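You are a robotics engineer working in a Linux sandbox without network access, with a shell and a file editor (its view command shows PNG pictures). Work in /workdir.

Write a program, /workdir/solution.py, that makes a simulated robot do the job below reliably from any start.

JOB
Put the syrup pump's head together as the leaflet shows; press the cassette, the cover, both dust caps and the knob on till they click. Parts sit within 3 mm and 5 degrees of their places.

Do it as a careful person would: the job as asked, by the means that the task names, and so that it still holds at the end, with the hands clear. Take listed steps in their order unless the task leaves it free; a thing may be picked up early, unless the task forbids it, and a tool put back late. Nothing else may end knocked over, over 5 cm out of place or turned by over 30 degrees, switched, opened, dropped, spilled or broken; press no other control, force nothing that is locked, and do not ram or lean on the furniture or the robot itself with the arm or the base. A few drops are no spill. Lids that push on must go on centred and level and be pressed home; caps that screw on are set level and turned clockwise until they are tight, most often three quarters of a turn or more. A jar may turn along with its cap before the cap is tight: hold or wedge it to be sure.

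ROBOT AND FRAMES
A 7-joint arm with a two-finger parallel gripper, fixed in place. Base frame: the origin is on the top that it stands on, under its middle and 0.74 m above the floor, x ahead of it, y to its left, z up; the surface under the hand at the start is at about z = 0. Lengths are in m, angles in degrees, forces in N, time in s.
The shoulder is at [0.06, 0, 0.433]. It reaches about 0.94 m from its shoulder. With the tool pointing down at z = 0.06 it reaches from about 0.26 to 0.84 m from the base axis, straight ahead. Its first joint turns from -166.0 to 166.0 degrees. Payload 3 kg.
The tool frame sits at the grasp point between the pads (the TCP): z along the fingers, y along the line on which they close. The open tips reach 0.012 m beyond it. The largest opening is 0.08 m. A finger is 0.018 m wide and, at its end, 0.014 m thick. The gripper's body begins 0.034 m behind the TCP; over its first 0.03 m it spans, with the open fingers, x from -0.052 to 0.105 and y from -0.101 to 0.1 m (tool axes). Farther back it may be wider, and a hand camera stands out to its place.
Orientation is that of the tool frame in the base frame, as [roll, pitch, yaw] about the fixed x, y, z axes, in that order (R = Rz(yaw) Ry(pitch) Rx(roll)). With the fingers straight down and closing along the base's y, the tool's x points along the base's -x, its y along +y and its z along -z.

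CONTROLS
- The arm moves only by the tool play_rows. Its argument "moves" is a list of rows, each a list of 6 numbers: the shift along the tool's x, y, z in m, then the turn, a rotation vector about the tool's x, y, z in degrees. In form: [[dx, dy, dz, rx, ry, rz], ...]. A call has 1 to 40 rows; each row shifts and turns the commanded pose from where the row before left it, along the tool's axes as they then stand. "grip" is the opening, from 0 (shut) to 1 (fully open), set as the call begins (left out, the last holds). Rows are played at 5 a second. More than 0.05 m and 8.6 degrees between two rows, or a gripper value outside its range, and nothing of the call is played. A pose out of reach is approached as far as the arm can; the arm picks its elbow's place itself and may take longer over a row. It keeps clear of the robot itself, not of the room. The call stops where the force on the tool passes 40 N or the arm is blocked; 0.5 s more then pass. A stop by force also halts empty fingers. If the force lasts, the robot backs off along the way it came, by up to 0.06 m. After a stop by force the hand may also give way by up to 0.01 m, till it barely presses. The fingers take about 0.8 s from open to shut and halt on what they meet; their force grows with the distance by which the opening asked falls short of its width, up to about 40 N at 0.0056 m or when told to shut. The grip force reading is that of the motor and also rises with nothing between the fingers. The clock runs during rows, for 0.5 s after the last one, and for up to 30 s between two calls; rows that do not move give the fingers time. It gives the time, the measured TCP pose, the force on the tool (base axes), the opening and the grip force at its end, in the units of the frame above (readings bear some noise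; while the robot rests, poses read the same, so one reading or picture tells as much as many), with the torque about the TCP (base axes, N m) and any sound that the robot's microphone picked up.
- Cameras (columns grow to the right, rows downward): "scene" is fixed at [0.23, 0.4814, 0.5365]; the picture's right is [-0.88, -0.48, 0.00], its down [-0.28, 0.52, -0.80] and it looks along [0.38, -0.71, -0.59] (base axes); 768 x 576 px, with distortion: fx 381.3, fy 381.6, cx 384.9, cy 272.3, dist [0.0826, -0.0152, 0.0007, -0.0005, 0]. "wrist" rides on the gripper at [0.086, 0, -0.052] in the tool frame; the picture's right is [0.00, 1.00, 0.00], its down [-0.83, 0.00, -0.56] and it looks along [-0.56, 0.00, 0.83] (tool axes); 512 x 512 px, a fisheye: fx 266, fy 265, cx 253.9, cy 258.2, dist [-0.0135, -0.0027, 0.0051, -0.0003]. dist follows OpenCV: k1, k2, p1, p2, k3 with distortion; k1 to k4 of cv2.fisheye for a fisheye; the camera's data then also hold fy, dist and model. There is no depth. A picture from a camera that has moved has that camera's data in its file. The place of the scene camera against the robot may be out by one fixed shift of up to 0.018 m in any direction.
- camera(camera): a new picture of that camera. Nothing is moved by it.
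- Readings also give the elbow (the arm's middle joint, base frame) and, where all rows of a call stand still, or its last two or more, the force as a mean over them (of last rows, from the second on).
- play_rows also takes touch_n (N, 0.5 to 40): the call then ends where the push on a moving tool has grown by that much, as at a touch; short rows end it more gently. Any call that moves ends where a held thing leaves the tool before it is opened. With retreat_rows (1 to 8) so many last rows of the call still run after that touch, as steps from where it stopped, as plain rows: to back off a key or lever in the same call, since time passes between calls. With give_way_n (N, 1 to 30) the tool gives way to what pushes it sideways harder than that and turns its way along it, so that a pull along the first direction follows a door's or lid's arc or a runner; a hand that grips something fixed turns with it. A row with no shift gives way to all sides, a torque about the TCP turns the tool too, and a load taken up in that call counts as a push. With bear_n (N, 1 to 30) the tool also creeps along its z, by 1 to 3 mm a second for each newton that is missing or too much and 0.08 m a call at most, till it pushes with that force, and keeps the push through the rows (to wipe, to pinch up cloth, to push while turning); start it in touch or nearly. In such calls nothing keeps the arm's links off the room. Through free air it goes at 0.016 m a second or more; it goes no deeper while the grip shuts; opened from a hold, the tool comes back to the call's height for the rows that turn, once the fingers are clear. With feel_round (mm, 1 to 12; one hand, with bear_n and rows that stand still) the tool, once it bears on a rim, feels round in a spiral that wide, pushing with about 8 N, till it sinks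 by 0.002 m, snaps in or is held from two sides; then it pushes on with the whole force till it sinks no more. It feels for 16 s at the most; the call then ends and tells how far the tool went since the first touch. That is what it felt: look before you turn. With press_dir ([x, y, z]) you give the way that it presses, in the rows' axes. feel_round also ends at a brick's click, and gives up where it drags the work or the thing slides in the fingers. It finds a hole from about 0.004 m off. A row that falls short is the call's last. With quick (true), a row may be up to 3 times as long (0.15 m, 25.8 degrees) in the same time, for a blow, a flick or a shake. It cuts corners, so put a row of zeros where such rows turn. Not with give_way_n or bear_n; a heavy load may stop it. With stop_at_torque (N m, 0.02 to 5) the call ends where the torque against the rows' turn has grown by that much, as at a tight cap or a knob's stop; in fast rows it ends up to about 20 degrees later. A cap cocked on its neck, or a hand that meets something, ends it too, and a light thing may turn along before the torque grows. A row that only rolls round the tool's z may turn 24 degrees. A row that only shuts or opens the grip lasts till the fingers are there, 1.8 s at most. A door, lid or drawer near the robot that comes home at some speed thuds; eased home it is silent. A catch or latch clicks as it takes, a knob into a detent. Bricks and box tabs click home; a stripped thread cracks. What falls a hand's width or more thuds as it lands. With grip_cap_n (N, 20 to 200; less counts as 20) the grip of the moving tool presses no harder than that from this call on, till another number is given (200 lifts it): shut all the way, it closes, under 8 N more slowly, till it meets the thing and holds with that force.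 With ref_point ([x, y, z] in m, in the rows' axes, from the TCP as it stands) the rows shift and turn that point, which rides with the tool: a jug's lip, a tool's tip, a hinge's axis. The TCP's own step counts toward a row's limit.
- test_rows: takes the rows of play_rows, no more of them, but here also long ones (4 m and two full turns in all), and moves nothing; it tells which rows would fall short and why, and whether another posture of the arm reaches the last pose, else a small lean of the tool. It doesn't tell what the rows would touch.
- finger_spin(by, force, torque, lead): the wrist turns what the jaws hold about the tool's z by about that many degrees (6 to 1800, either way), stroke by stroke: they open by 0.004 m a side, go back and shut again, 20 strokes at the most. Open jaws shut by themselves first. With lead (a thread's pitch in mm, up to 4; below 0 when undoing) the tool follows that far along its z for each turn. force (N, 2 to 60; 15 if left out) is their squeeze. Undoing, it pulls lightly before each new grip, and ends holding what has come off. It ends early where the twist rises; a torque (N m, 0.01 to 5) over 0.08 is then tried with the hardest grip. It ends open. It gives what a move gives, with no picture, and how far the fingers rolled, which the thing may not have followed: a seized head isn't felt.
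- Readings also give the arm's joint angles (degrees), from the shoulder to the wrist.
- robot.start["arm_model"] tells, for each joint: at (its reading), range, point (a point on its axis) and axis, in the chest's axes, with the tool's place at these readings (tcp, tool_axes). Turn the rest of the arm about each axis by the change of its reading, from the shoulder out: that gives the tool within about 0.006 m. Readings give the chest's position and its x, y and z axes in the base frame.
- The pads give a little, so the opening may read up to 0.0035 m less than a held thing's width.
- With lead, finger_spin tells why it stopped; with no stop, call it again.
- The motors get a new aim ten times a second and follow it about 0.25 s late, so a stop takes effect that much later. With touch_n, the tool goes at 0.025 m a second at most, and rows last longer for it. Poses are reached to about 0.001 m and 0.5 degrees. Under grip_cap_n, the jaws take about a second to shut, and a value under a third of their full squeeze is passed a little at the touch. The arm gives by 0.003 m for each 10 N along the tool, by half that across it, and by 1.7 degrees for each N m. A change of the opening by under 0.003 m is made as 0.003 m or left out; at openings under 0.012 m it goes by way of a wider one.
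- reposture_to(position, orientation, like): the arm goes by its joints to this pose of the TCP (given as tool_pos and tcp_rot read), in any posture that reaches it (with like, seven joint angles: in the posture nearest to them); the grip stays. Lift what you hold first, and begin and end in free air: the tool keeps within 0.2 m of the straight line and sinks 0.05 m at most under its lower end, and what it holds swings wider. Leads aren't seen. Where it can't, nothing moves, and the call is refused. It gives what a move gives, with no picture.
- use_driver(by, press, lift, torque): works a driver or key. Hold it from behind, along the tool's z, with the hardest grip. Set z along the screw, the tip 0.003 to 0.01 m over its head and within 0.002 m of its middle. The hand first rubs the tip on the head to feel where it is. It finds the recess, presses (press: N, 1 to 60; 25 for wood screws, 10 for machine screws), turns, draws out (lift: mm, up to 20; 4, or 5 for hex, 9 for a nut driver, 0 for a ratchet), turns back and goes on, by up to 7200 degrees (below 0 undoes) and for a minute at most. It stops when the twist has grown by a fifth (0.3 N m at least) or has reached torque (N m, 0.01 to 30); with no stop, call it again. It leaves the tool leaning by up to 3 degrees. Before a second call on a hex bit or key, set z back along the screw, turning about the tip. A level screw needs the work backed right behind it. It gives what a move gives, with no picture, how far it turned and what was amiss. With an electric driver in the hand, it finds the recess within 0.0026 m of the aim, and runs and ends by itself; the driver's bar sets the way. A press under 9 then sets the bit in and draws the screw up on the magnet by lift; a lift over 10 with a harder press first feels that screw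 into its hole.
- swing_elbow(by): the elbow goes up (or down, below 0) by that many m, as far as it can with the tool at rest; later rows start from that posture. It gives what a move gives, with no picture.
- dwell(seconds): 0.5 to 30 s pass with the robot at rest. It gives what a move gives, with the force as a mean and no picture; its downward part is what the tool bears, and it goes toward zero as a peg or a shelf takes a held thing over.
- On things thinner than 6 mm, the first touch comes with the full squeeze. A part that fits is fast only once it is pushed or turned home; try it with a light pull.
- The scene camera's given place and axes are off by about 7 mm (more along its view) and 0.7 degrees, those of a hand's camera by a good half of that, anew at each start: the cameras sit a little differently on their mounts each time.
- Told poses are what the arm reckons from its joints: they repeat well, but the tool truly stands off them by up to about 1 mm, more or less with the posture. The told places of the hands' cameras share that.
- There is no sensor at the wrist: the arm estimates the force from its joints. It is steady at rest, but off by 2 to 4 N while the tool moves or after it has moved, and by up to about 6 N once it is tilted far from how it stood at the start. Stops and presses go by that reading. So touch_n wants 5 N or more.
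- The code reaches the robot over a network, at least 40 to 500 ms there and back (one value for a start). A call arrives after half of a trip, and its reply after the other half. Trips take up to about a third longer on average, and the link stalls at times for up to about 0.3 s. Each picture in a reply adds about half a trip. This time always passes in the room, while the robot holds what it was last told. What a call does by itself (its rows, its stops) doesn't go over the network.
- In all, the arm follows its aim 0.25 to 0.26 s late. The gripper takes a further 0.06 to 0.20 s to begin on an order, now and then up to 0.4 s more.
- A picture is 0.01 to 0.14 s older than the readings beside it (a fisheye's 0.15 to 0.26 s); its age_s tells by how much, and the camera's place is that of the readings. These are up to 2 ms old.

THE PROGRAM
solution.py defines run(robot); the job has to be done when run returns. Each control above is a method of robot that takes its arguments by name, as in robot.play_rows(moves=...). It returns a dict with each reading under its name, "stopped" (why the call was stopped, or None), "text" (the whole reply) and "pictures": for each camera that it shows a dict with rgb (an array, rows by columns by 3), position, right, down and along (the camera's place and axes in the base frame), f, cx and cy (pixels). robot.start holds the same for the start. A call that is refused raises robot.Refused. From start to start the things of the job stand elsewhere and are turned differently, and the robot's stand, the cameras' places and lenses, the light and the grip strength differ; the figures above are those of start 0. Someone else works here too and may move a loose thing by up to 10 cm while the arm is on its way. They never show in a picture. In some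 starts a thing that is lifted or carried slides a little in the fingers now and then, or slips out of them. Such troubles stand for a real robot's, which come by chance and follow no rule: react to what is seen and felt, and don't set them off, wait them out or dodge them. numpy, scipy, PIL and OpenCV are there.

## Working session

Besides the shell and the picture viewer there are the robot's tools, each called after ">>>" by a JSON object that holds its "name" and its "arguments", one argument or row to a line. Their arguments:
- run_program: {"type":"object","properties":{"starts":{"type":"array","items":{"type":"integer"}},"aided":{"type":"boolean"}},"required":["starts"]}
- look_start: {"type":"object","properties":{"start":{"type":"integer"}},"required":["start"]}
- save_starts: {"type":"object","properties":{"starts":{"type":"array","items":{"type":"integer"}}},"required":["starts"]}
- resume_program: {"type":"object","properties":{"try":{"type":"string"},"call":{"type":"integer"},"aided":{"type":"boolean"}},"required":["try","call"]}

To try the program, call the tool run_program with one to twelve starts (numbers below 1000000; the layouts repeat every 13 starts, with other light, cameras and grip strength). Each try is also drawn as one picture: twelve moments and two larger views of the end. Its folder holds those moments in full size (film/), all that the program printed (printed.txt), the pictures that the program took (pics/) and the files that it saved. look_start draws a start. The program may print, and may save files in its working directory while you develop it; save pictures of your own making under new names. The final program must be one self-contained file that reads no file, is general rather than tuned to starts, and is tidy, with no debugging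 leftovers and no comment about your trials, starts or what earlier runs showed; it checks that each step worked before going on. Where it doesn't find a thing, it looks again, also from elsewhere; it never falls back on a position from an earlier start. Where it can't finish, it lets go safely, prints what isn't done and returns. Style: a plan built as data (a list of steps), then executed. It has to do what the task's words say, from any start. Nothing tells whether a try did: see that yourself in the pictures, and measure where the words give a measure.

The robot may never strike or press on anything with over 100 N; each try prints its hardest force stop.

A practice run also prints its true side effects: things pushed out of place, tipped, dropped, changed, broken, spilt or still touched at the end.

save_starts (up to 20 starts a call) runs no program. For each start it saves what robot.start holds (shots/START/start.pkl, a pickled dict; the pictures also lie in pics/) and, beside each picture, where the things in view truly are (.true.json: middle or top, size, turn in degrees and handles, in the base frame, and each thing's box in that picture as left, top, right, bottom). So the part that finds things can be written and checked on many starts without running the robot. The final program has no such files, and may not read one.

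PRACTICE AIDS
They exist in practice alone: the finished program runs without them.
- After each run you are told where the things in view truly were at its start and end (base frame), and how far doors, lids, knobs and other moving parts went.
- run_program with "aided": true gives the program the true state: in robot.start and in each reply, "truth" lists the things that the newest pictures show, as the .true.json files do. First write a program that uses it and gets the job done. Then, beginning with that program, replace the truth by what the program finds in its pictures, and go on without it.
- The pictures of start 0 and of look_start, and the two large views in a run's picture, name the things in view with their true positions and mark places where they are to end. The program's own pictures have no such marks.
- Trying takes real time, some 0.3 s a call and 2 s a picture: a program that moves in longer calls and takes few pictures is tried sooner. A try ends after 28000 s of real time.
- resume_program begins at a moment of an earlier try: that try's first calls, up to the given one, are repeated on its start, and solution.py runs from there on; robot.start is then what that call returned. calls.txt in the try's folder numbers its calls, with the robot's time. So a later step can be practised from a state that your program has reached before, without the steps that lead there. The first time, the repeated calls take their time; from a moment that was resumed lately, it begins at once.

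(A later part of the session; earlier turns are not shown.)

View /workdir/m1.png

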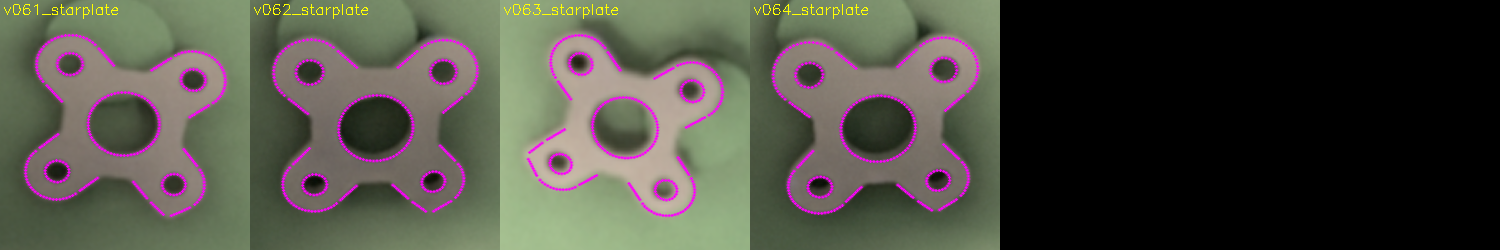

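```bash
cd /workdir/dev; ls; wc -l v_*.py; cat x_drop.py
```

```text
askew.py
base.py
brief.sh
build.py
cam.py
debug.py
ed.py
ev.py
ev2.py
h5.npy
h5b.npy
lib.py
mfit.py
old
order.txt
show.sh
slide.py
t.py
t2.py
top.npy
v_arm.py
v_bench.py
v_core.py
v_fit.py
v_hand.py
v_job.py
v_parts.py
x_a.py
x_drop.py
x_reach.py
x_rep.py
x_tum.py
  223 v_arm.py
  292 v_bench.py
  319 v_core.py
  161 v_fit.py
  223 v_hand.py
  426 v_job.py
  192 v_parts.py
 1836 total
_sight = Job.sight_seat
_dropped = set(); _rng = [None]
def _dsight(self, step, seat):
    """practice only: lets the part fall on its way"""
    arm = self.arm
    if _rng[0] is None: _rng[0] = np.random.default_rng(int(abs(arm.robot.start['joint angles'][0]) * 1000 + abs(self.bench.drive[0, 3]) * 100))
    rng = _rng[0]
    if step not in _dropped:
        _dropped.add(step)
        if rng.random() < {ROLLER: 0.1, ROTOR: 0.5, STAR: 0.7}.get(step.kind, 0.95):
            pts = self.bench.obstacles(); to = (self.bench.seat(step) - arm.aim)[:3, 3] * (1, 1, 0)
            f = rng.uniform(0.0, 0.7); d = to / norm(to) * 50
            a = self.above(shifted(arm.aim, f * to), pts); b = self.above(shifted(a, d), pts)
            a = arm.eased(raised(a, b[2, 3] - a[2, 3] + rng.uniform(0, 20)))
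            if self.get_to(a):
                print(f'DROP {step.kind.name} f {f:.2f} at', (arm.pose @ self.held)[:3, 3].round())
                arm.play(arm.rows_through([shifted(arm.aim, d)], 25, 8), grip=(arm.opening + 8) / 80)
                arm.grip(0)
                self.check_load()
    return _sight(self, step, seat)
Job.sight_seat = _dsight
_look = Job.look_at_part; _unseen = [0]
class _Quit(Exception): pass
def _dlook(self, step):
    try: return _look(self, step)
    except Setback as e:
        if 'is to be seen' in str(e):
            _unseen[0] += 1
            if _unseen[0] > 1: raise _Quit(str(e))
        raise
Job.look_at_part = _dlook
_run = run
def run(robot):
    try: _run(robot)
    except _Quit as e: print('QUIT', e); print('QUIT ' + str(e))
```

```bash
cd /workdir/dev; cat v_job.py
```

```text
# ---------------------------------------------------------------- carrying out the plan

LOOKOUTS = ((-200, 0), (200, 0), (0, -70), (-110, 80), (130, 80), (-290, -60), (110, -80), (-110, -80))
TRIES = 8
MOST_PUSH = 30      # N


def room_round(pose, opening, points):
    """How much room the hand has at this pose, in rough steps up to 6 mm; 0 if it has none."""
    points = points[np.linalg.norm(points[:, :2] - pose[:2, 3], axis=1) < 240]
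    solids = (hand_shape(opening), CAMERA_BODY)
    return next((room for room in (6, 3, 1) if not any(shape.strikes(pose, points, room) for shape in solids)), 0)


class Job(Hand):
    """Takes the plan's steps one by one."""

    def wanted(self):
        return [step.kind for step in PLAN if step not in self.bench.built]

    def survey(self, kinds, astray=False):
        """Looks from one place after another till a part of each kind is known."""
        bench = self.bench
        for spot in LOOKOUTS if astray else LOOKOUTS[:3]:
            if all(len(bench.known(kind)) >= kinds.count(kind) for kind in kinds):
                return
            point = apply(bench.mat, (*spot, 0))
            view = self.look_over(point, 170 if bench.fallen else 150, yaw_of(bench.mat) - 90)
            bench.update(view, self.wanted(), point, 210, astray)
            print('  loose', [(p.kind.name, *np.round(p.pose[:3, 3]).astype(int).tolist(), round(p.quality, 2)) for p in self.bench.loose])  #D
        for kind in kinds:
            bench.spot_askew(kind)

    def prepare(self):
        self.find_drive()
        self.calibrate()
        self.survey(self.wanted())

    # ------------------------------------------------------------ taking a part

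    def placing(self, step, held, opening):
        """The best turn for the part on its seat, as its pose in the base's frame, or None if the hand has no room."""
        arm, bench = self.arm, self.bench
        points, base, options = bench.obstacles(), bench.pose_of(step.base), []
        for yaw in (0,) if step.kind.period else range(0, 360, 15):
            seat = flat(*step.seat, yaw)
            goal = base @ seat @ inv(held)
            if arm.can_face(goal) and tilt_of(goal @ DOWN) < 33:
                swing = abs(wrap(heading_of(goal) - yaw_of(base) - step.facing))
                options.append((swing + 7 * arm.side_lean(goal) + 7 * abs(arm.strain(goal)), seat, goal))
        options.sort(key=lambda option: option[0])
        return next((seat for _, seat, goal in options if room_round(raised(goal, 3), opening + 4, points)), None)

    def hover(self, pose):
        return self.arm.eased(pose @ frame((0, 0, -24)))

    def off_the_floor(self, pose):
        return raised(pose, max(0, self.bench.support(pose[:3, 3]) + 1.8 - hand_shape(0).lowest(pose)))

    def holds(self, part, step):
        """Yields the ways to take an upright part, each as its cost, the hold and the tool's pose."""
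        for hold in () if part.tumbled else part.kind.holds:
            for heading, lean in product(hold.headings, range(-30, 66, 5)):
                pose = part.pose @ pointing_down(hold.point, heading, lean)
                swing = abs(wrap(heading_of(pose) - yaw_of(self.bench.drive) - step.facing))
                if tilt_of(pose @ DOWN) < LEANS[1] + 1:
                    yield hold.cost + tilt_of(pose @ DOWN) / 4 + swing / 200, hold, pose

    @staticmethod
    def waist_holds(part):
        """The same for a small part, whichever way up: with the tips at its waist, best so that it can be righted."""
        kind = part.kind
        for swing, lean in product(range(0, 360, 15), (0, 20, 32, *LEANS)):
            skew = abs(wrap(swing, 90)) * part.lying
            width = kind.height if part.lying and abs(wrap(swing, 180)) > 45 else kind.holds[0].width
            pose = pointing_down(part.middle[:3, 3], part.course + swing, lean) @ frame((3 - TIP) * UP)
            cost = resting(inv(pose) @ part.gripped(pose))[1] / 2 + abs(lean) / 10 + skew / 2
            if kind.toppled and skew < 45:
                yield 30 + cost, Hold((0, 0, 0), width, spare=10 + skew / 5), pose

    @staticmethod
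    def top_holds(part):
        """The same for a part that stands in a tight place: with the tips just round its top."""
        kind = part.kind
        for heading, lean, spare in product(range(0, 360, 15), (0, -12, 12, 25, *LEANS), (10, 6)):
            pose = part.pose @ pointing_down((kind.height - 5.5) * UP, heading, lean) @ frame(-TIP * UP)
            if not (kind.keyed or part.tumbled):
                yield 45 + abs(lean) / 4 - spare / 2, Hold((0, 0, 0), kind.holds[0].width, spare=spare, firm=False), pose

    def grasps(self, part, step):
        """Yields the holds that the hand has room for, each with the tool's pose in the part's frame, the best first.

        Last come those with which the part can't go onto its seat, but can be moved to a better place.
        """
        arm, bench, queue, roundabout = self.arm, self.bench, [], []
        for cost, hold, pose in (*self.holds(part, step), *self.waist_holds(part), *self.top_holds(part)):
            if arm.can_face(pose):
                cost += arm.side_lean(pose) / 5 + abs(arm.strain(raised(pose, 8))) / 2
                heappush(queue, (cost, len(queue), False, hold, inv(part.pose) @ pose))
        points, own = bench.obstacles(but=part), apply(part.pose, part.kind.shape.hull)
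        while queue:
            cost, rank, measured, hold, grasp = heappop(queue)
            pose, opening = self.off_the_floor(part.pose @ grasp), hold.width + hold.spare
            if not measured:
                room = min(room_round(at, opening, points) for at in (pose, self.hover(pose)))
                clear = CAMERA_BODY.lowest(pose) > MAT_TOP + 4 and arm.column_gap(pose) > COLUMN
                clear = clear and not bench.screens(part.middle[:3, 3], apply(self.hover(pose), EYE))
                if room and clear and room_round(pose, opening, own):
                    heappush(queue, (cost + 6 - room, rank, True, hold, grasp))
            elif not (part.upright and hold.firm) or self.placing(step, inv(grasp), hold.width) is not None:
                yield hold, grasp
            else:
                roundabout.append((hold, grasp))
        yield from roundabout

    def approach(self, part, step):
        """Brings the open fingers over the part for the best grasp that the arm can make, with a little to spare."""
        arm = self.arm
        for hold, grasp in islice(self.grasps(part, step), 20):
            pose = part.pose @ grasp
            inward = shifted(pose, -3 * toward(arm.outward(pose)))
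            arm.grip(hold.width + hold.spare)
            print('  grasp', pz(grasp @ DOWN))  #D
            if arm.posture(pose) is not None and self.get_to(self.hover(pose)):
                if arm.reaches(pose, inward, self.hover(inward)):
                    return hold, grasp
        raise Setback(f"the hand has no room round the {part.kind.name}")

    def look_at_part(self, step):
        """The part for this step, as a fresh picture from above shows it."""
        kind, bench = step.kind, self.bench
        self.survey([kind])
        if not bench.known(kind):
            bench.fallen.add(kind)
            self.survey([kind], astray=True)
        if not bench.known(kind):
            bench.duds = []
            raise Setback(f"no {kind.name} is to be seen")
        known = max(bench.known(kind), key=lambda part: part.quality - part.tumbled)
        heading = next((heading_of(known.pose @ grasp) for _, grasp in self.grasps(known, step)), 0)
        point = np.r_[known.middle[:2, 3], known.shape.lowest(known.pose)]
        view = self.look_over(point, 45 + kind.radius, heading, 0 if known.lying else 70)
        bench.update(view, self.wanted(), point, 70, astray=kind in bench.fallen)
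        bench.loose = [other for other in bench.loose if other is not known]
        part = min(bench.known(kind), key=lambda other: apart(other.middle, known.middle), default=None)
        if part is None or apart(part.middle, known.middle) > 25:
            raise bench.forget(known)
        if kind in bench.fallen:
            part.pose = right_way_up(view, part)
        return part, view

    def pick(self, step):
        arm, bench, kind = self.arm, self.bench, step.kind
        part, top = self.look_at_part(step)
        hold, grasp = self.approach(part, step)
        close, others = self.view(), bench.things(but=part)
        tilt = 2 * (abs(tilt_of(part.pose) - part.rest) > 0.1 or kind in bench.fallen and kind.period > 0)
        pose = fit([top, close], part.shape, part.pose, (2, 2, 1.5, tilt, tilt, 3 * bool(kind.period or part.lying)), others)
        alone = fit([close], part.shape, pose, (1, 1, 0, 0, 0, 0), others)
        print('  part', pz(part.pose), '->', pz(pose), (alone - pose)[:2, 3], [round(agreement(v, part.shape, p, others), 2) for v, p in ((top, pose), (close, pose), (close, alone))])  #D
        if agreement(close, part.shape, alone, others) < 0.4 or apart(alone, pose) > 1.5:
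            raise bench.forget(part)
        part.pose = pose
        goal = self.off_the_floor(pose @ grasp)
        if not arm.go(self.hover(goal), goal, pace=3, touch_n=8):
            raise Setback(f"the fingers met something beside the {kind.name}")
        held, arm.clicked = inv(arm.pose) @ part.gripped(arm.pose), False
        arm.grip(0)
        bench.remove(part)
        if not 0.7 * hold.width < arm.opening < hold.width + 2:
            raise Setback(f"the fingers missed the {kind.name}")
        held[1, 3] = (inv(pose @ grasp) @ part.gripped(goal))[1, 3]
        self.part, self.hold, self.held, self.taken = part, hold, held, held
        arm.go(raised(arm.aim, 4), raised(arm.aim, 4) @ frame((0, 0, -6)), pace=4)
        self.check_load()

    def take(self, step):
        """Takes the part so that it can go onto its seat, if need be after moving or righting it; gives the seat."""
        for _ in range(TRIES):
            self.pick(step)
            firm = self.part.upright and self.hold.firm and self.arm.opening > self.hold.width - 4.5
            seat = self.placing(step, self.held, self.arm.opening) if firm else None
            if seat is not None:
                return seat
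            self.set_down()
        raise Setback("the hand has no room at the seat")

    def check_hold(self, view):
        """Brings the held part's pose in the tool up to date: it may have slid or turned in the fingers."""
        kind, guess = self.part.kind, view.tool @ self.taken
        pads = pointing_down(apply(view.tool, (0, 0, 6)), heading_of(view.tool))
        doubt = np.array((0.5, 1, 1.5, 1, 1, 2) if kind.period else (0, 1, 1.5, 0, 0, 0))
        view.occluders, options = view.occluders[:1], []
        for drop, turn in product(range(0, 11, 2), (0, -5, 5, -10, 10)):
            start = pads @ frame(turn=(0, turn, 0)) @ inv(pads) @ raised(guess, -drop)
            pose = fit([view], kind.shape, start, doubt + (0, 0, 0, 0, 2 * bool(turn), 0), pivot=pads)
            shown = agreement(view, kind.shape, pose)
            if shown > 0.7 or not options:
                options.append((shown - 0.12 * bool(drop) - 0.2 * bool(turn) - 0.005 * abs(turn), pose))
        pose = max(options, key=lambda option: option[0])[1]
        print('  held', (inv(pads) @ pose @ inv(guess) @ pads)[:3, 3], turn_of(inv(pads) @ pose @ inv(guess) @ pads), round(options[0][0], 2), round(agreement(view, kind.shape, pose), 2), 'kept' if pose is options[0][1] else 'SLID')  #D
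        self.held = inv(view.tool) @ pose

    # ------------------------------------------------------------ putting it on

    def sight_seat(self, step, seat):
        """Finds the base anew, from above and from over the seat, and stays there."""
        arm, bench, base = self.arm, self.bench, step.base
        (shape, others), pose = bench.model_of(base), bench.pose_of(base)
        top = self.look_over(apply(pose, base.landmark), 60, heading_of(pose @ seat @ inv(self.held)))
        pose = home_in(top, shape, pose, 3, 8 if base is ROTOR else 1, 1, others)
        print('  base', pz(bench.pose_of(base)), '->', pz(pose), round(agreement(top, shape, pose, others), 2))  #D
        if agreement(top, shape, pose, others) < 0.45:
            self.find_drive()
            raise Setback(f"the {base.name} is not where it was")
        self.travel(raised(pose @ seat @ inv(self.held), step.depth + 14))
        near = self.view()
        pose = fit([top, near], shape, pose, (2, 2, 1, 0, 0, 2), others)
        print('  base', pz(pose), [round(agreement(v, shape, pose, others), 2) for v in (top, near)])  #D
        bench.set_pose(base, pose)
        return near

    def place(self, step, seat):
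        arm, bench = self.arm, self.bench
        self.check_hold(self.sight_seat(step, seat))
        goal = bench.pose_of(step.base) @ seat @ inv(self.held)
        arm.settle(raised(goal, step.depth + 2.5))
        unloaded = arm.force
        arm.view()  #D

        def gap():
            self.check_load()
            print('  gap', round(arm.pose[2, 3] - goal[2, 3], 2))  #D
            return arm.pose[2, 3] - goal[2, 3]

        arm.go(raised(arm.aim, -step.depth - 5), pace=1.5, touch_n=8)
        if gap() > step.depth - 2.5:
            arm.view()  #D
            arm.play([STILL] * 10, bear_n=10, feel_round=3)
            arm.aim = arm.pose
        arm.bear_down(unloaded, 12, lambda: gap() < (3.2 if step.press else 2.2))
        if gap() > min(6, step.depth - 1.5):
            raise Setback(f"the {step.kind.name} doesn't slide on")
        arm.view()  #D
        if step.kind is STAR:
            self.square_rotor()
        self.release()
        bench.built[step] = seat

    def square_rotor(self):
        """The rotor has play on its shaft; turns it back to the middle by the held star plate."""
        arm, bench = self.arm, self.bench
        rotor = bench.pose_of(ROTOR)
        twist = wrap(yaw_of(bench.drive) - yaw_of(rotor), 90)
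        if abs(twist) > 1.5:
            move = turned(rotor, (twist + 0.8 * np.sign(twist)) * UP) @ inv(rotor)
            arm.go(raised(arm.aim, 1), raised(move @ arm.aim, 1))
            bench.set_pose(ROTOR, turned(rotor, twist * UP))

    def release(self):
        self.arm.grip(self.arm.opening + 5.5)
        self.part = None
        self.arm.go(raised(self.arm.aim, 35), pace=8)

    def press(self, step):
        """Pushes on the part with the fingertips till it clicks."""
        arm, bench, spot = self.arm, self.bench, step.press
        pose, points = bench.pose_of(step.kind), bench.obstacles()
        poses = [pose @ raised(pointing_down(spot.point, heading), TIP) for heading in spot.headings]
        poses = sorted(filter(arm.can_face, poses), key=lambda at: abs(arm.roll(at) - arm.joints[6]))
        touch = next((at for at in poses if room_round(raised(at, 2), spot.width, points)), None)
        if touch is None:
            raise Setback(f"the hand has no room to press the {step.kind.name}")
        arm.grip(spot.width)
        self.travel(raised(touch, 14))
        unloaded = arm.force
        arm.go(arm.allowing(raised(touch, -2)), pace=1.5, touch_n=8)
        clicked = arm.bear_down(unloaded, MOST_PUSH, lambda: arm.clicked)
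        print('  pressed', clicked, arm.pose[2, 3] - touch[2, 3])  #D
        arm.go(raised(arm.aim, 30), pace=8)
        if not clicked:
            raise Setback(f"the {step.kind.name} doesn't click")

    def confirm(self, step):
        """Checks on pictures, if need be from several sides, that the part sits on its seat."""
        bench, kind = self.bench, step.kind
        seat, heading = bench.pose_of(step.base) @ bench.built[step], heading_of(self.arm.aim)
        others, views = bench.assembly()[:-1], [self.view()]
        for swing in (0, 90, -90):
            views.append(self.look_over(apply(seat, kind.landmark), 65, heading + swing))
            pose, shown = self.find_over(views, kind, seat, (0,), others)
            if shown < 0.6:
                pose, shown = self.find_over(views, kind, seat, np.arange(0, step.depth + 4, 4), others)
            pose = bench.right_way_round(views, kind, pose, others)
            error = inv(seat) @ pose
            print('  seated', pz(error), [round(agreement(view, kind.shape, pose, others), 2) for view in views])  #D
            if shown > 0.5 and norm(error[:3, 3]) < 3.5 and abs(yaw_of(error)) < 5:
                return
        del bench.built[step]
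        if shown > 0.5:
            bench.loose.append(Part(kind, pose, SURE))
        else:
            bench.fallen.add(kind)
            self.hunt(seat)
        raise Setback(f"the {kind.name} is not on its seat")

    @staticmethod
    def find_over(views, kind, seat, heights, others):
        """The part's pose near one of these heights over its seat, and how well it shows there."""
        poses = [fit(views, kind.shape, raised(seat, height), (0.5, 0.5, 3, 0, 0, 2 * bool(kind.period)), others)
                 for height in heights]
        return max(((pose, max(agreement(view, kind.shape, pose, others) for view in views)) for pose in poses),
                   key=lambda hit: hit[1])

    # ------------------------------------------------------------ when something goes wrong

    def hunt(self, where):
        """Looks round a place for a part that has fallen there."""
        point = np.r_[where[:2, 3], self.bench.support(where[:3, 3])]
        view = self.look_over(point, 130, heading_of(self.arm.aim))
        self.bench.update(view, self.wanted(), point, 150, astray=True)
        print('  loose', [(p.kind.name, *np.round(p.pose[:3, 3]).astype(int).tolist(), round(p.quality, 2)) for p in self.bench.loose])  #D

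    def landed(self, tool):
        """The held part as it comes to rest if it is let go at this pose of the tool."""
        kind, pose = self.part.kind, tool @ self.held
        axis = np.cross(UP, pose[:3, 2])
        pose = turned(pose, (resting(self.held)[1] - tilt_of(pose)) * axis / max(norm(axis), 1e-9))
        return Part(kind, raised(pose, self.bench.support(pose[:3, 3]) - kind.shape.lowest(pose)), SURE)

    def lower(self, depth):
        """Lets the held part down till it rests, and lets go of it."""
        self.arm.go(raised(self.arm.aim, -depth), pace=2, touch_n=7)
        self.check_load()
        self.bench.loose.append(self.landed(self.arm.pose))
        self.release()

    def can_right(self, part):
        """Whether the part is upright, or can be taken so that it may be set down upright."""
        best = (part.pose @ grasp for _, grasp in islice(self.grasps(part, None), 1))
        return not part.tumbled or any(resting(inv(pose) @ part.gripped(pose))[1] == 0 for pose in best)

    def set_down(self):
        """Puts the held part on the mat, as near to upright as the hand can, where it is easy to take again."""
        arm, bench, kind, points = self.arm, self.bench, self.part.kind, self.bench.obstacles()
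        lean, tilt = resting(self.held)

        def awkwardness(pose):
            part = pose @ self.held
            if tilt:
                return -part[:3, 2] @ toward(arm.outward(pose))
            return abs(wrap(yaw_of(part) - yaw_of(bench.drive))) if kind.period else arm.side_lean(pose)

        for spot in bench.free_spots(kind.radius)[:120:3]:
            poses = filter(arm.can_face, (pointing_down(spot, heading, lean) for heading in range(0, 360, 15)))
            for pose in sorted(poses, key=awkwardness)[:7]:
                part = pose @ self.held
                goal = shifted(pose, (*(spot[:2] - part[:2, 3]), MAT_TOP - kind.shape.lowest(part)))
                if not arm.strain(goal) and room_round(goal, arm.opening + 6, points) > 1:
                    if self.can_right(self.landed(goal)) and self.get_to(raised(goal, 15)):
                        return self.lower(15.5)
        raise Setback(f"there is no room to set the {kind.name} down")

    def recover(self, step):
        """Gets the hand empty and clear, and finds out where a part that slipped has ended."""
        arm, bench = self.arm, self.bench
        if self.part and not self.lost():
            arm.go(raised(arm.pose, 30), pace=5)
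            if not self.lost():
                return self.set_down()
        fallen, self.part = self.part and [arm.pose @ self.held], None
        if fallen:
            bench.fallen.add(step.kind)
        arm.grip(arm.opening + 7)
        arm.go(arm.eased(raised(arm.pose, 30)), pace=8)
        if fallen and apart(fallen[0], bench.seat(step)) < 10:
            bench.built[step] = frame(step.seat)
        elif fallen:
            self.hunt(fallen[0])

    # ------------------------------------------------------------ the steps in their order

    def mount(self, step):
        if step not in self.bench.built:
            self.place(step, self.take(step))
        if step.press and not self.arm.clicked:
            self.confirm(step)
            self.press(step)
        self.confirm(step)

    def attempt(self, title, action, step=None):
        """Tries an action till it works, tidying up after each setback."""
        for tried in range(TRIES):
            tag(title)  #D
            try:
                if tried:
                    self.recover(step)
                return action()
            except (Setback, self.arm.robot.Refused) as setback:
                print(f"{title}: {setback}")
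        raise Setback(f"gave up after {TRIES} tries")

    def let_go(self):
        """Leaves the hand empty and above the things."""
        if self.part and not self.lost():
            try:
                self.set_down()
            except Setback:
                self.lower(self.arm.pose[2, 3])
        self.arm.grip(self.arm.opening + 7)
        self.arm.go(self.arm.eased(raised(self.arm.pose, 60)), pace=8)


def run(robot):
    job, left = Job(robot), list(PLAN)
    try:
        job.attempt("finding the parts", job.prepare)
        for step in PLAN:
            job.attempt(step.title, partial(job.mount, step), step)
            left.remove(step)
    except Setback as setback:
        print(f"Stopped: {setback}. Not done: " + "; ".join(step.title for step in left))
    with suppress(Setback, robot.Refused):
        job.let_go()
```

```bash
cd /workdir/dev; cat v_core.py v_fit.py
```

```text
"""Puts the syrup pump's head together in the leaflet's order.

The hand camera finds each part and its seat by laying outline models over its pictures. PLAN lists the
steps and Job carries them out. Lengths are in mm and angles in degrees; only the robot's calls use metres.
"""
import copy
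import re
from contextlib import suppress
from dataclasses import dataclass
from functools import cached_property, lru_cache, partial
from heapq import heappop, heappush
from itertools import compress, islice, product

import cv2
import numpy as np
from scipy.optimize import least_squares
from scipy.spatial.transform import Rotation


class Setback(Exception):
    """Something went other than planned, and the step may be tried again."""


# ---------------------------------------------------------------- frames

UP = np.array([0.0, 0.0, 1.0])


def frame(pos=(0, 0, 0), turn=(0, 0, 0)):
    """A 4 x 4 pose from a place and a rotation vector."""
    pose = np.eye(4)
    pose[:3, :3] = cv2.Rodrigues(np.radians(np.array(turn, float)))[0]
    pose[:3, 3] = pos
    return pose


def flat(x=0.0, y=0.0, z=0.0, yaw=0.0):
    return frame((x, y, z), (0, 0, yaw))


def inv(pose):
    return np.linalg.inv(pose)


def apply(pose, points):
    """The points as placed by a pose, or by each one of a stack of poses."""
    shift = pose[:3, 3] if pose.ndim == 2 else pose[:, None, :3, 3]
    return np.asarray(points, float) @ np.swapaxes(pose[..., :3, :3], -1, -2) + shift


def shifted(pose, shift):
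    return frame(shift) @ pose


def raised(pose, height):
    return shifted(pose, height * UP)


def turned(pose, turn):
    """The pose turned about its own origin, by a rotation vector in the base's axes."""
    return frame(pose[:3, 3], turn) @ frame(-pose[:3, 3]) @ pose


def turn_of(pose):
    return Rotation.from_matrix(pose[:3, :3]).as_rotvec(degrees=True)


def yaw_of(pose):
    return np.degrees(np.arctan2(pose[1, 0] - pose[0, 1], pose[0, 0] + pose[1, 1]))


def tilt_of(pose):
    return np.degrees(np.arccos(np.clip(pose[2, 2], -1, 1)))


def toward(angle):
    return np.array([np.cos(np.radians(angle)), np.sin(np.radians(angle)), 0.0])


def wrap(angle, period=360.0):
    return (angle + period / 2) % period - period / 2


def norm(vector):
    return float(np.linalg.norm(vector))


def apart(a, b):
    """The level distance between two poses."""
    return norm(a[:2, 3] - b[:2, 3])


def mix(a, b, share):
    return a + share * (b - a)


def square_of_shifts(half, step):
    line = np.arange(-round(half / step), round(half / step) + 1) * step
    x, y = np.meshgrid(line, line)
    return np.c_[x.ravel(), y.ravel(), np.zeros(x.size)]


def disc_of_shifts(radius, step):
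    shifts = square_of_shifts(radius, step)
    return shifts[np.linalg.norm(shifts, axis=1) <= radius + step / 2]


# ---------------------------------------------------------------- pictures

PLAIN, GREEN, RED, YELLOW, BLUE = range(5)


class View:
    """One picture with its lens; `told` is the camera's pose as the robot gives it."""

    def __init__(self, picture):
        self.rgb = np.asarray(picture["rgb"])
        self.image = cv2.GaussianBlur(self.rgb.astype(np.float32), (0, 0), 0.6)
        self.focal = np.array([picture["f"], picture.get("fy", picture["f"])])
        self.centre = np.array([picture["cx"], picture["cy"]])
        self.dist = np.array(picture.get("dist", np.zeros(5)), float)
        self.fisheye = picture.get("model") == "fisheye"
        u, _, vt = np.linalg.svd(np.column_stack([picture[k] for k in ("right", "down", "along")]))
        self.told = frame(1000 * np.array(picture["position"]))
        self.told[:3, :3] = u @ vt
        self.pose, self.tool, self.occluders, self.contrasts = self.told, None, [], {}

    @property
    def eye(self):
        return self.pose[:3, 3]

    @cached_property
    def colours(self):
        r, g, b = np.moveaxis(np.log(self.image + 8), 2, 0)
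        red, blue = r - g, b - g
        tests = [red > 0.45, (blue < -0.45) & (red > -0.08), (blue > 0.1) & (blue - red > 0.28), red + blue < -0.26]
        return np.select(tests, [RED, YELLOW, BLUE, GREEN], PLAIN)

    def blur_for(self, grain, point):
        """The blur in pixels that suits a search in steps of `grain` near the point."""
        return max(0.8, round(1.5 * grain * self.focal[0] / norm(point - self.eye)) / 2.5)

    def contrast(self, blur):
        """The colour gradients' tensor (xx, xy, yy) per pixel, relative to the local brightness."""
        if blur not in self.contrasts:
            soft = cv2.GaussianBlur(self.image, (0, 0), blur)
            level = 8 * (cv2.blur(soft.mean(2), (7, 7)) + 40)[..., None] * 1.3 / np.hypot(blur, 1)
            gx, gy = cv2.Sobel(soft, cv2.CV_32F, 1, 0) / level, cv2.Sobel(soft, cv2.CV_32F, 0, 1) / level
            self.contrasts[blur] = np.dstack([(gx * gx).sum(2), (gx * gy).sum(2), (gy * gy).sum(2)])
        return self.contrasts[blur]

    def lens(self, points):
        """Pixels of points that are given in the camera's own axes."""
        xy, z, k = points[..., :2], points[..., 2:], self.dist
        r = np.maximum(np.linalg.norm(xy, axis=-1, keepdims=True), 1e-9)
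        if self.fisheye:
            t = np.arctan2(r, z)
            s = t * t
            bent = t * (1 + s * (k[0] + s * (k[1] + s * (k[2] + s * k[3]))))
        else:
            t = np.minimum(r / np.maximum(z, 1e-6), 2.0)
            s = t * t
            bent = t * (1 + s * (k[0] + s * (k[1] + s * k[4])))
        return self.centre + self.focal * xy * bent / r

    def project(self, points):
        return self.lens(apply(inv(self.pose), points))

    def inside(self, pixels):
        height, width = self.rgb.shape[:2]
        u, v = pixels[..., 0], pixels[..., 1]
        ok = (u > 4) & (u < width - 5) & (v > 4) & (v < height - 5)
        if self.fisheye:
            ok &= np.linalg.norm((pixels - self.centre) / self.focal, axis=-1) < 1.03
        return ok

    def sees(self, points, others=()):
        """Which points are in the picture, and behind neither the hand nor one of the (shape, pose) given."""
        seen = self.inside(self.project(points))
        for shape, pose in (*self.occluders, *others):
            back = inv(pose)
            seen &= ~shape.hides(apply(back, points), apply(back, self.eye), 0.8)
        return seen

    def sample(self, pixels, image):
        pixels = pixels.astype(np.float32)
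        return cv2.remap(image, pixels[..., 0], pixels[..., 1], cv2.INTER_LINEAR, borderMode=cv2.BORDER_REPLICATE)

    def colour_at(self, points):
        """The colour class that the picture shows at each point; -1 outside it."""
        pixels = self.project(points)
        inside = self.inside(pixels)
        u, v = np.moveaxis(np.rint(pixels * inside[..., None]).astype(int), -1, 0)
        return np.where(inside, self.colours[v, u], -1)


# ---------------------------------------------------------------- outline models

class Shape:
    """The edges and colours that a thing shows in a picture, and the solids that it is made of.

    `spacing` is that of its edge points, and `shows` the share of them that a good picture bears out.
    """

    def __init__(self, spacing=1.0, shows=1.0):
        self.spacing, self.shows = spacing, shows
        self.points, self.tangents, self.strokes = np.zeros((0, 3)), np.zeros((0, 3)), np.zeros(0)
        self.spots, self.tints = np.zeros((0, 3)), np.zeros(0, int)
        self.flanks, self.cylinders, self.boxes = [], [], []

    def edge(self, points, tangents, stroke=0.0):
        """A step in colour, or the middle of a dark stroke that wide."""
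        self.points = np.vstack([self.points, points])
        self.tangents = np.vstack([self.tangents, np.broadcast_to(tangents, points.shape)])
        self.strokes = np.r_[self.strokes, np.full(len(points), stroke)]
        return self

    def ring(self, x, y, z, radius, start=0, end=360, count=None):
        count = count or max(8, int(np.radians(end - start) * radius / self.spacing))
        a = np.radians(start + (end - start) * (np.arange(count) + 0.5) / count)
        c, s = np.cos(a), np.sin(a)
        return self.edge(np.c_[x + radius * c, y + radius * s, np.full(count, z)], np.c_[-s, c, 0 * c])

    def oval(self, x, y, half_x, half_y, stroke):
        a = np.linspace(0, 2 * np.pi, int(2.5 * (half_x + half_y) / self.spacing), endpoint=False)
        c, s = np.cos(a), np.sin(a)
        return self.edge(np.c_[x + half_x * c, y + half_y * s, 0 * c], np.c_[-s * half_x / half_y, c, 0 * c], stroke)

    def line(self, a, b, stroke=0.0):
        a, b = np.array(a, float), np.array(b, float)
        count = max(3, int(norm(b - a) / self.spacing))
        along = 0.08 + 0.84 * (np.arange(count)[:, None] + 0.5) / count
        return self.edge(a + along * (b - a), (b - a) / norm(b - a), stroke)

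    def rectangle(self, x0, x1, y0, y1, z):
        corners = [(x0, y0, z), (x1, y0, z), (x1, y1, z), (x0, y1, z)]
        for i in range(4):
            self.line(corners[i - 1], corners[i])
        return self

    def flank(self, x, y, radius, z0, z1):
        """The two side outlines of an upright cylinder."""
        self.flanks.append((x, y, radius, z0, z1))
        return self

    def tint(self, colour, x, y, z, radius, count=4):
        """Spots on a circle that have this colour."""
        spots = [np.array([x, y, z]) + radius * toward(360 * k / count) for k in range(count)]
        self.spots, self.tints = np.vstack([self.spots, spots]), np.r_[self.tints, [colour] * count]
        return self

    def cylinder(self, x, y, radius, z0, z1):
        self.cylinders.append((x, y, radius, z0, z1))
        return self

    def box(self, x0, x1, y0, y1, z0, z1):
        self.boxes.append((np.array([x0, y0, z0], float), np.array([x1, y1, z1], float)))
        return self

    def carrying(self, riders):
        """This shape together with round things, each given as (shape, place), that sit on it."""
        whole = copy.deepcopy(self)
        for shape, (dx, dy, dz) in riders:
            whole.edge(shape.points + (dx, dy, dz), shape.tangents)
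            whole.flanks += [(x + dx, y + dy, r, z0 + dz, z1 + dz) for x, y, r, z0, z1 in shape.flanks]
            whole.cylinders += [(x + dx, y + dy, r, z0 + dz, z1 + dz) for x, y, r, z0, z1 in shape.cylinders]
        return whole

    @cached_property
    def hull(self):
        """Points on the solids' end faces, close enough for no finger to pass between them."""
        points = []
        for x, y, radius, *ends in self.cylinders:
            for r in np.arange(radius, 0, -9):
                angles = np.linspace(0, 360, 6 + int(r), endpoint=False)
                points += [np.array([x, y, z]) + r * toward(a) for a in angles for z in ends]
        for near, far in self.boxes:
            xs, ys = (np.linspace(a, b, 2 + int((b - a) / 10)) for a, b in zip(near[:2], far[:2]))
            points += [(x, y, z) for x in xs for y in ys for z in (near[2], far[2])]
        return np.array(points)

    def hides(self, points, eye, margin=0.0):
        """Which of the points lie behind a solid, seen from the eye (all in the shape's frame)."""
        ray = eye - points
        ray = np.where(np.abs(ray) < 1e-9, 1e-9, ray)
        hidden = np.zeros(len(points), bool)
        for x, y, radius, z0, z1 in self.cylinders:
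            t0, t1 = (z0 - margin - points[:, 2]) / ray[:, 2], (z1 + margin - points[:, 2]) / ray[:, 2]
            low, high = np.maximum(np.minimum(t0, t1), 0), np.minimum(np.maximum(t0, t1), 1)
            off = points[:, :2] - (x, y)
            t = np.clip(-(off * ray[:, :2]).sum(1) / (ray[:, :2] ** 2).sum(1), low, high)
            hidden |= (low < high) & (np.linalg.norm(off + t[:, None] * ray[:, :2], axis=1) < radius + margin)
        for near, far in self.boxes:
            t0, t1 = (near - margin - points) / ray, (far + margin - points) / ray
            hidden |= np.maximum(np.minimum(t0, t1).max(1), 0) < np.minimum(np.maximum(t0, t1).min(1), 1)
        return hidden

    def lowest(self, pose):
        return apply(pose, self.hull)[:, 2].min()

    def strikes(self, pose, points, margin):
        """Whether the shape, let down from above to this pose, would come that near to one of the points."""
        back = inv(pose)
        return bool(self.hides(apply(back, points), apply(back, pose[:3, 3] - 1e6 * UP), margin).any())

    def outline(self, eye):
        """Points, tangents and stroke widths of the edges that face the eye."""
        points, tangents, strokes = [self.points], [self.tangents], [self.strokes]
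        for x, y, radius, z0, z1 in self.flanks:
            heights = np.linspace(z0, z1, max(3, round((z1 - z0) / self.spacing)))[:, None] * UP
            away = eye[:2] - (x, y)
            spread = np.arccos(min(1.0, radius / max(norm(away), 1e-6)))
            for angle in np.degrees(np.arctan2(away[1], away[0]) + np.array([-spread, spread])):
                points.append(heights + (x, y, 0) + radius * toward(angle))
                tangents.append(np.tile(UP, (len(heights), 1)))
                strokes.append(np.zeros(len(heights)))
        points = np.vstack(points)
        seen = ~self.hides(points, eye, -0.25)
        return points[seen], np.vstack(tangents)[seen], np.concatenate(strokes)[seen]


# ---------------------------------------------------------------- laying models over pictures

def projected(view, pose, points, tangents):
    """The pixels of edge points, their normals, and how many pixels long a millimetre of edge is there."""
    pixels = view.project(apply(pose, points))
    along = 5 * (view.project(apply(pose, points + 0.2 * tangents)) - pixels)
    length = np.maximum(np.linalg.norm(along, axis=-1), 1e-9)
    return pixels, along[..., ::-1] * (1, -1) / length[..., None], length


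def visible_edges(view, shape, pose, others=()):
    """The shape's edges in this view: points in its own frame, their pixels, pixel normals and stroke widths."""
    points, tangents, strokes = shape.outline(apply(inv(pose), view.eye))
    pixels, normals, length = projected(view, pose, points, tangents)
    world = apply(pose, points)
    scale = view.focal[0] / np.linalg.norm(world - view.eye, axis=1)
    seen = view.sees(world, others) & (length > 0.15 * scale)
    return points[seen], pixels[seen], normals[seen], (strokes * scale)[seen]


def match(view, shape, pose, others, reach):
    """Pairs the shape's visible edge points with the picture's nearest edges.

    Gives the points, the pixels found, the normals, how clear each edge is, and which lie in a white glare.
    """
    points, pixels, normals, strokes = visible_edges(view, shape, pose, others)
    if not len(points):
        return points, pixels, normals, np.zeros(0), np.zeros(0, bool)
    steps, stride = np.arange(-reach - 2, reach + 2.01, 0.5), normals * np.maximum(strokes / 2.2, 1)[:, None]
    across = pixels[:, None] + steps[None, :, None] * stride[:, None]
    side = (normals[:, ::-1] * (1, -1))[:, None]
    profile = sum(view.sample(across + k * side, view.image) for k in (-1, 0, 1)) / 3
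    level = profile.mean((1, 2))[:, None] + 40
    slope = np.linalg.norm(profile[:, 4:-2] - profile[:, 2:-4], axis=2) / level
    dip = (profile[:, 6:] + profile[:, :-6] - 2 * profile[:, 3:-3]).mean(2) / level
    strength, steps = np.where(strokes[:, None] > 0, dip, slope), steps[4:-4]
    before, peak, after = strength[:, :-2], strength[:, 1:-1], strength[:, 2:]
    merit = np.where((peak >= before) & (peak > after), peak, 0) * np.exp(-(steps / reach) ** 2)
    best = np.arange(len(points)), merit.argmax(1)
    before, peak, after = before[best], peak[best], after[best]
    offsets = steps[best[1]] + 0.25 * (before - after) / np.minimum(before - 2 * peak + after, -1e-9)
    clear = np.clip((peak - 0.015) / 0.06, 0, 1) * (merit[best] > 0)
    glare = (profile.mean((1, 2)) > 243) & (clear < 0.5)
    return points, pixels + np.where(clear > 0, offsets, 0)[:, None] * stride, normals, clear, glare


def misfit(view, camera, pose, pairs):
    points, found, normals = pairs[:3]
    return ((view.lens(apply(inv(camera) @ pose, points)) - found) * normals).sum(1)


def solve(residuals, clear, start, spread, scale):
    """Robust Gauss-Newton on pixel residuals; `spread` is each unknown's prior doubt, 0 to keep it fixed."""
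    x, free = start.copy(), np.flatnonzero(spread)
    for _ in range(3):
        r = residuals(x)
        slopes = np.column_stack([(residuals(x + 0.01 * np.eye(len(x))[i]) - r) / 0.01 for i in free])
        weight = clear / (1 + (r / scale) ** 2) ** 2
        prior = 1 / spread[free] ** 2
        x[free] -= np.linalg.solve(slopes.T @ (weight[:, None] * slopes) + np.diag(prior),
                                   slopes.T @ (weight * r) + prior * x[free])
    return x


def agreement(view, shape, pose, others=()):
    """The share of the shape's visible edges that the picture shows just there; those in a glare hardly count."""
    pairs = match(view, shape, pose, others, 2)
    if len(pairs[0]) < 12:
        return 0.0
    shown = np.minimum(2 * pairs[3], 1) * (np.abs(misfit(view, view.pose, pose, pairs)) < 0.9)
    return float(np.average(shown, weights=np.where(pairs[4], 0.35, 1))) / shape.shows


def likeness(view, shape, pose, others):
    """The agreement, marked down where much of the shape is hidden."""
    shown = len(visible_edges(view, shape, pose, others)[0]) / max(1, len(shape.outline(apply(inv(pose), view.eye))[0]))
    return agreement(view, shape, pose, others) * min(1.0, shown / 0.7)


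def fit(views, shape, guess, spread, others=(), pivot=None):
    """Refines a pose on the pictures' edges. `spread` is the doubt in shift and turn, about itself or a pivot."""
    x, spread = np.zeros(6), np.array(spread, float)
    pivot = frame(guess[:3, 3]) if pivot is None else pivot

    def pose_at(x):
        return pivot @ frame(x[:3], x[3:]) @ inv(pivot) @ guess

    def residuals(x):
        return np.concatenate([misfit(v, v.pose, pose_at(x), p) for v, p in zip(views, pairs)])

    for reach in (4, 3, 2, 2):
        pairs = [match(view, shape, pose_at(x), others, reach) for view in views]
        clear = np.concatenate([p[3] for p in pairs])
        if len(clear) < 12:
            return guess
        x = solve(residuals, clear, x, spread, 0.45 * reach)
    return pose_at(x)


def edge_score(view, pixels, normals, blur):
    """For each row of pixels, how well the blurred picture shows edges there that have these normals."""
    (nx, ny), (xx, xy, yy) = np.moveaxis(normals, -1, 0), np.moveaxis(view.sample(pixels, view.contrast(blur)), 2, 0)
    across = np.sqrt(np.maximum(xx * nx * nx + 2 * xy * nx * ny + yy * ny * ny, 0))
    along = np.sqrt(np.maximum(xx * ny * ny - 2 * xy * nx * ny + yy * nx * nx, 0))
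    return (np.maximum(across - along, 0) / (across + 0.025)).mean(1)


def thinned(count):
    return np.linspace(0, count - 1, min(count, 70)).astype(int)


def search(view, shape, guess, shifts, grain, yaws=(0,), others=(), tinted=False):
    """Tries the guess at every shift and yaw; gives the score and the pose that lie best on the picture's edges."""
    best = (0.0, guess)
    for yaw in yaws:
        pose, tried = turned(guess, yaw * UP), shifts
        if tinted:
            colours = view.colour_at(apply(pose, shape.spots)[None] + shifts[:, None])
            right, glare = colours == shape.tints, colours == PLAIN
            tried = shifts[((right | glare).mean(1) > 0.7) & (right.mean(1) >= 0.25)]
            if not len(tried):
                continue
        points, _, normals, _ = visible_edges(view, shape, pose, others)
        if len(points) < 20:
            continue
        pick = thinned(len(points))
        pixels = view.project(apply(pose, points[pick])[None] + tried[:, None])
        score = edge_score(view, pixels, normals[pick], view.blur_for(grain, guess[:3, 3]))
        if score.max() > best[0]:
            best = (float(score.max()), shifted(pose, tried[score.argmax()]))
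    return best


def breed(views, shape, patch, most_tilt):
    """Finds a coloured shape at any tilt, by varying the best of many random poses that put its colour on the patch."""
    dice, pick = np.random.default_rng(0), thinned(len(shape.points))
    anchor = shape.spots[shape.tints == shape.tints[0]].mean(0)
    turns = Rotation.random(60000, dice)
    turns = turns[turns.apply(UP)[:, 2] > np.cos(np.radians(most_tilt))][:12000]
    places = dice.choice(patch, len(turns))
    for grain in (4, 4, 3, 3, 2, 2, 1.5, 1.5, 1):
        poses, score = np.dstack([turns.as_matrix(), places - turns.apply(anchor)]), 0
        for view in views:
            pixels, normals, _ = projected(view, poses, shape.points[pick], shape.tangents[pick])
            score += edge_score(view, pixels, normals, view.blur_for(grain, patch[0]))
            score += (view.colour_at(apply(poses, shape.spots)) == shape.tints).mean(1) / 2
        best = np.argsort(-score)[:200].repeat(15)
        turns = Rotation.from_rotvec(dice.normal(0, grain / 35, (len(best), 3))) * turns[best]
        places = places[best] + dice.normal(0, grain / 2, (len(best), 3))
    return score.max() / len(views), np.vstack([poses[best[0]], (0, 0, 0, 1)])


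def home_in(view, shape, guess, radius, yaw, rise, others=()):
    """The pose within that radius, yaw and rise of the guess that suits the picture best."""
    for grain in ((radius / 7, radius / 35) if radius > 4 else (radius / 5,)):
        guess = search(view, shape, guess, disc_of_shifts(radius, grain), grain,
                       np.unique(np.linspace(-yaw, yaw, 7)), others)[1]
        radius, yaw = grain, yaw / 4
    return fit([view], shape, guess, (3, 3, rise, 0, 0, 3 if yaw else 0), others)
```

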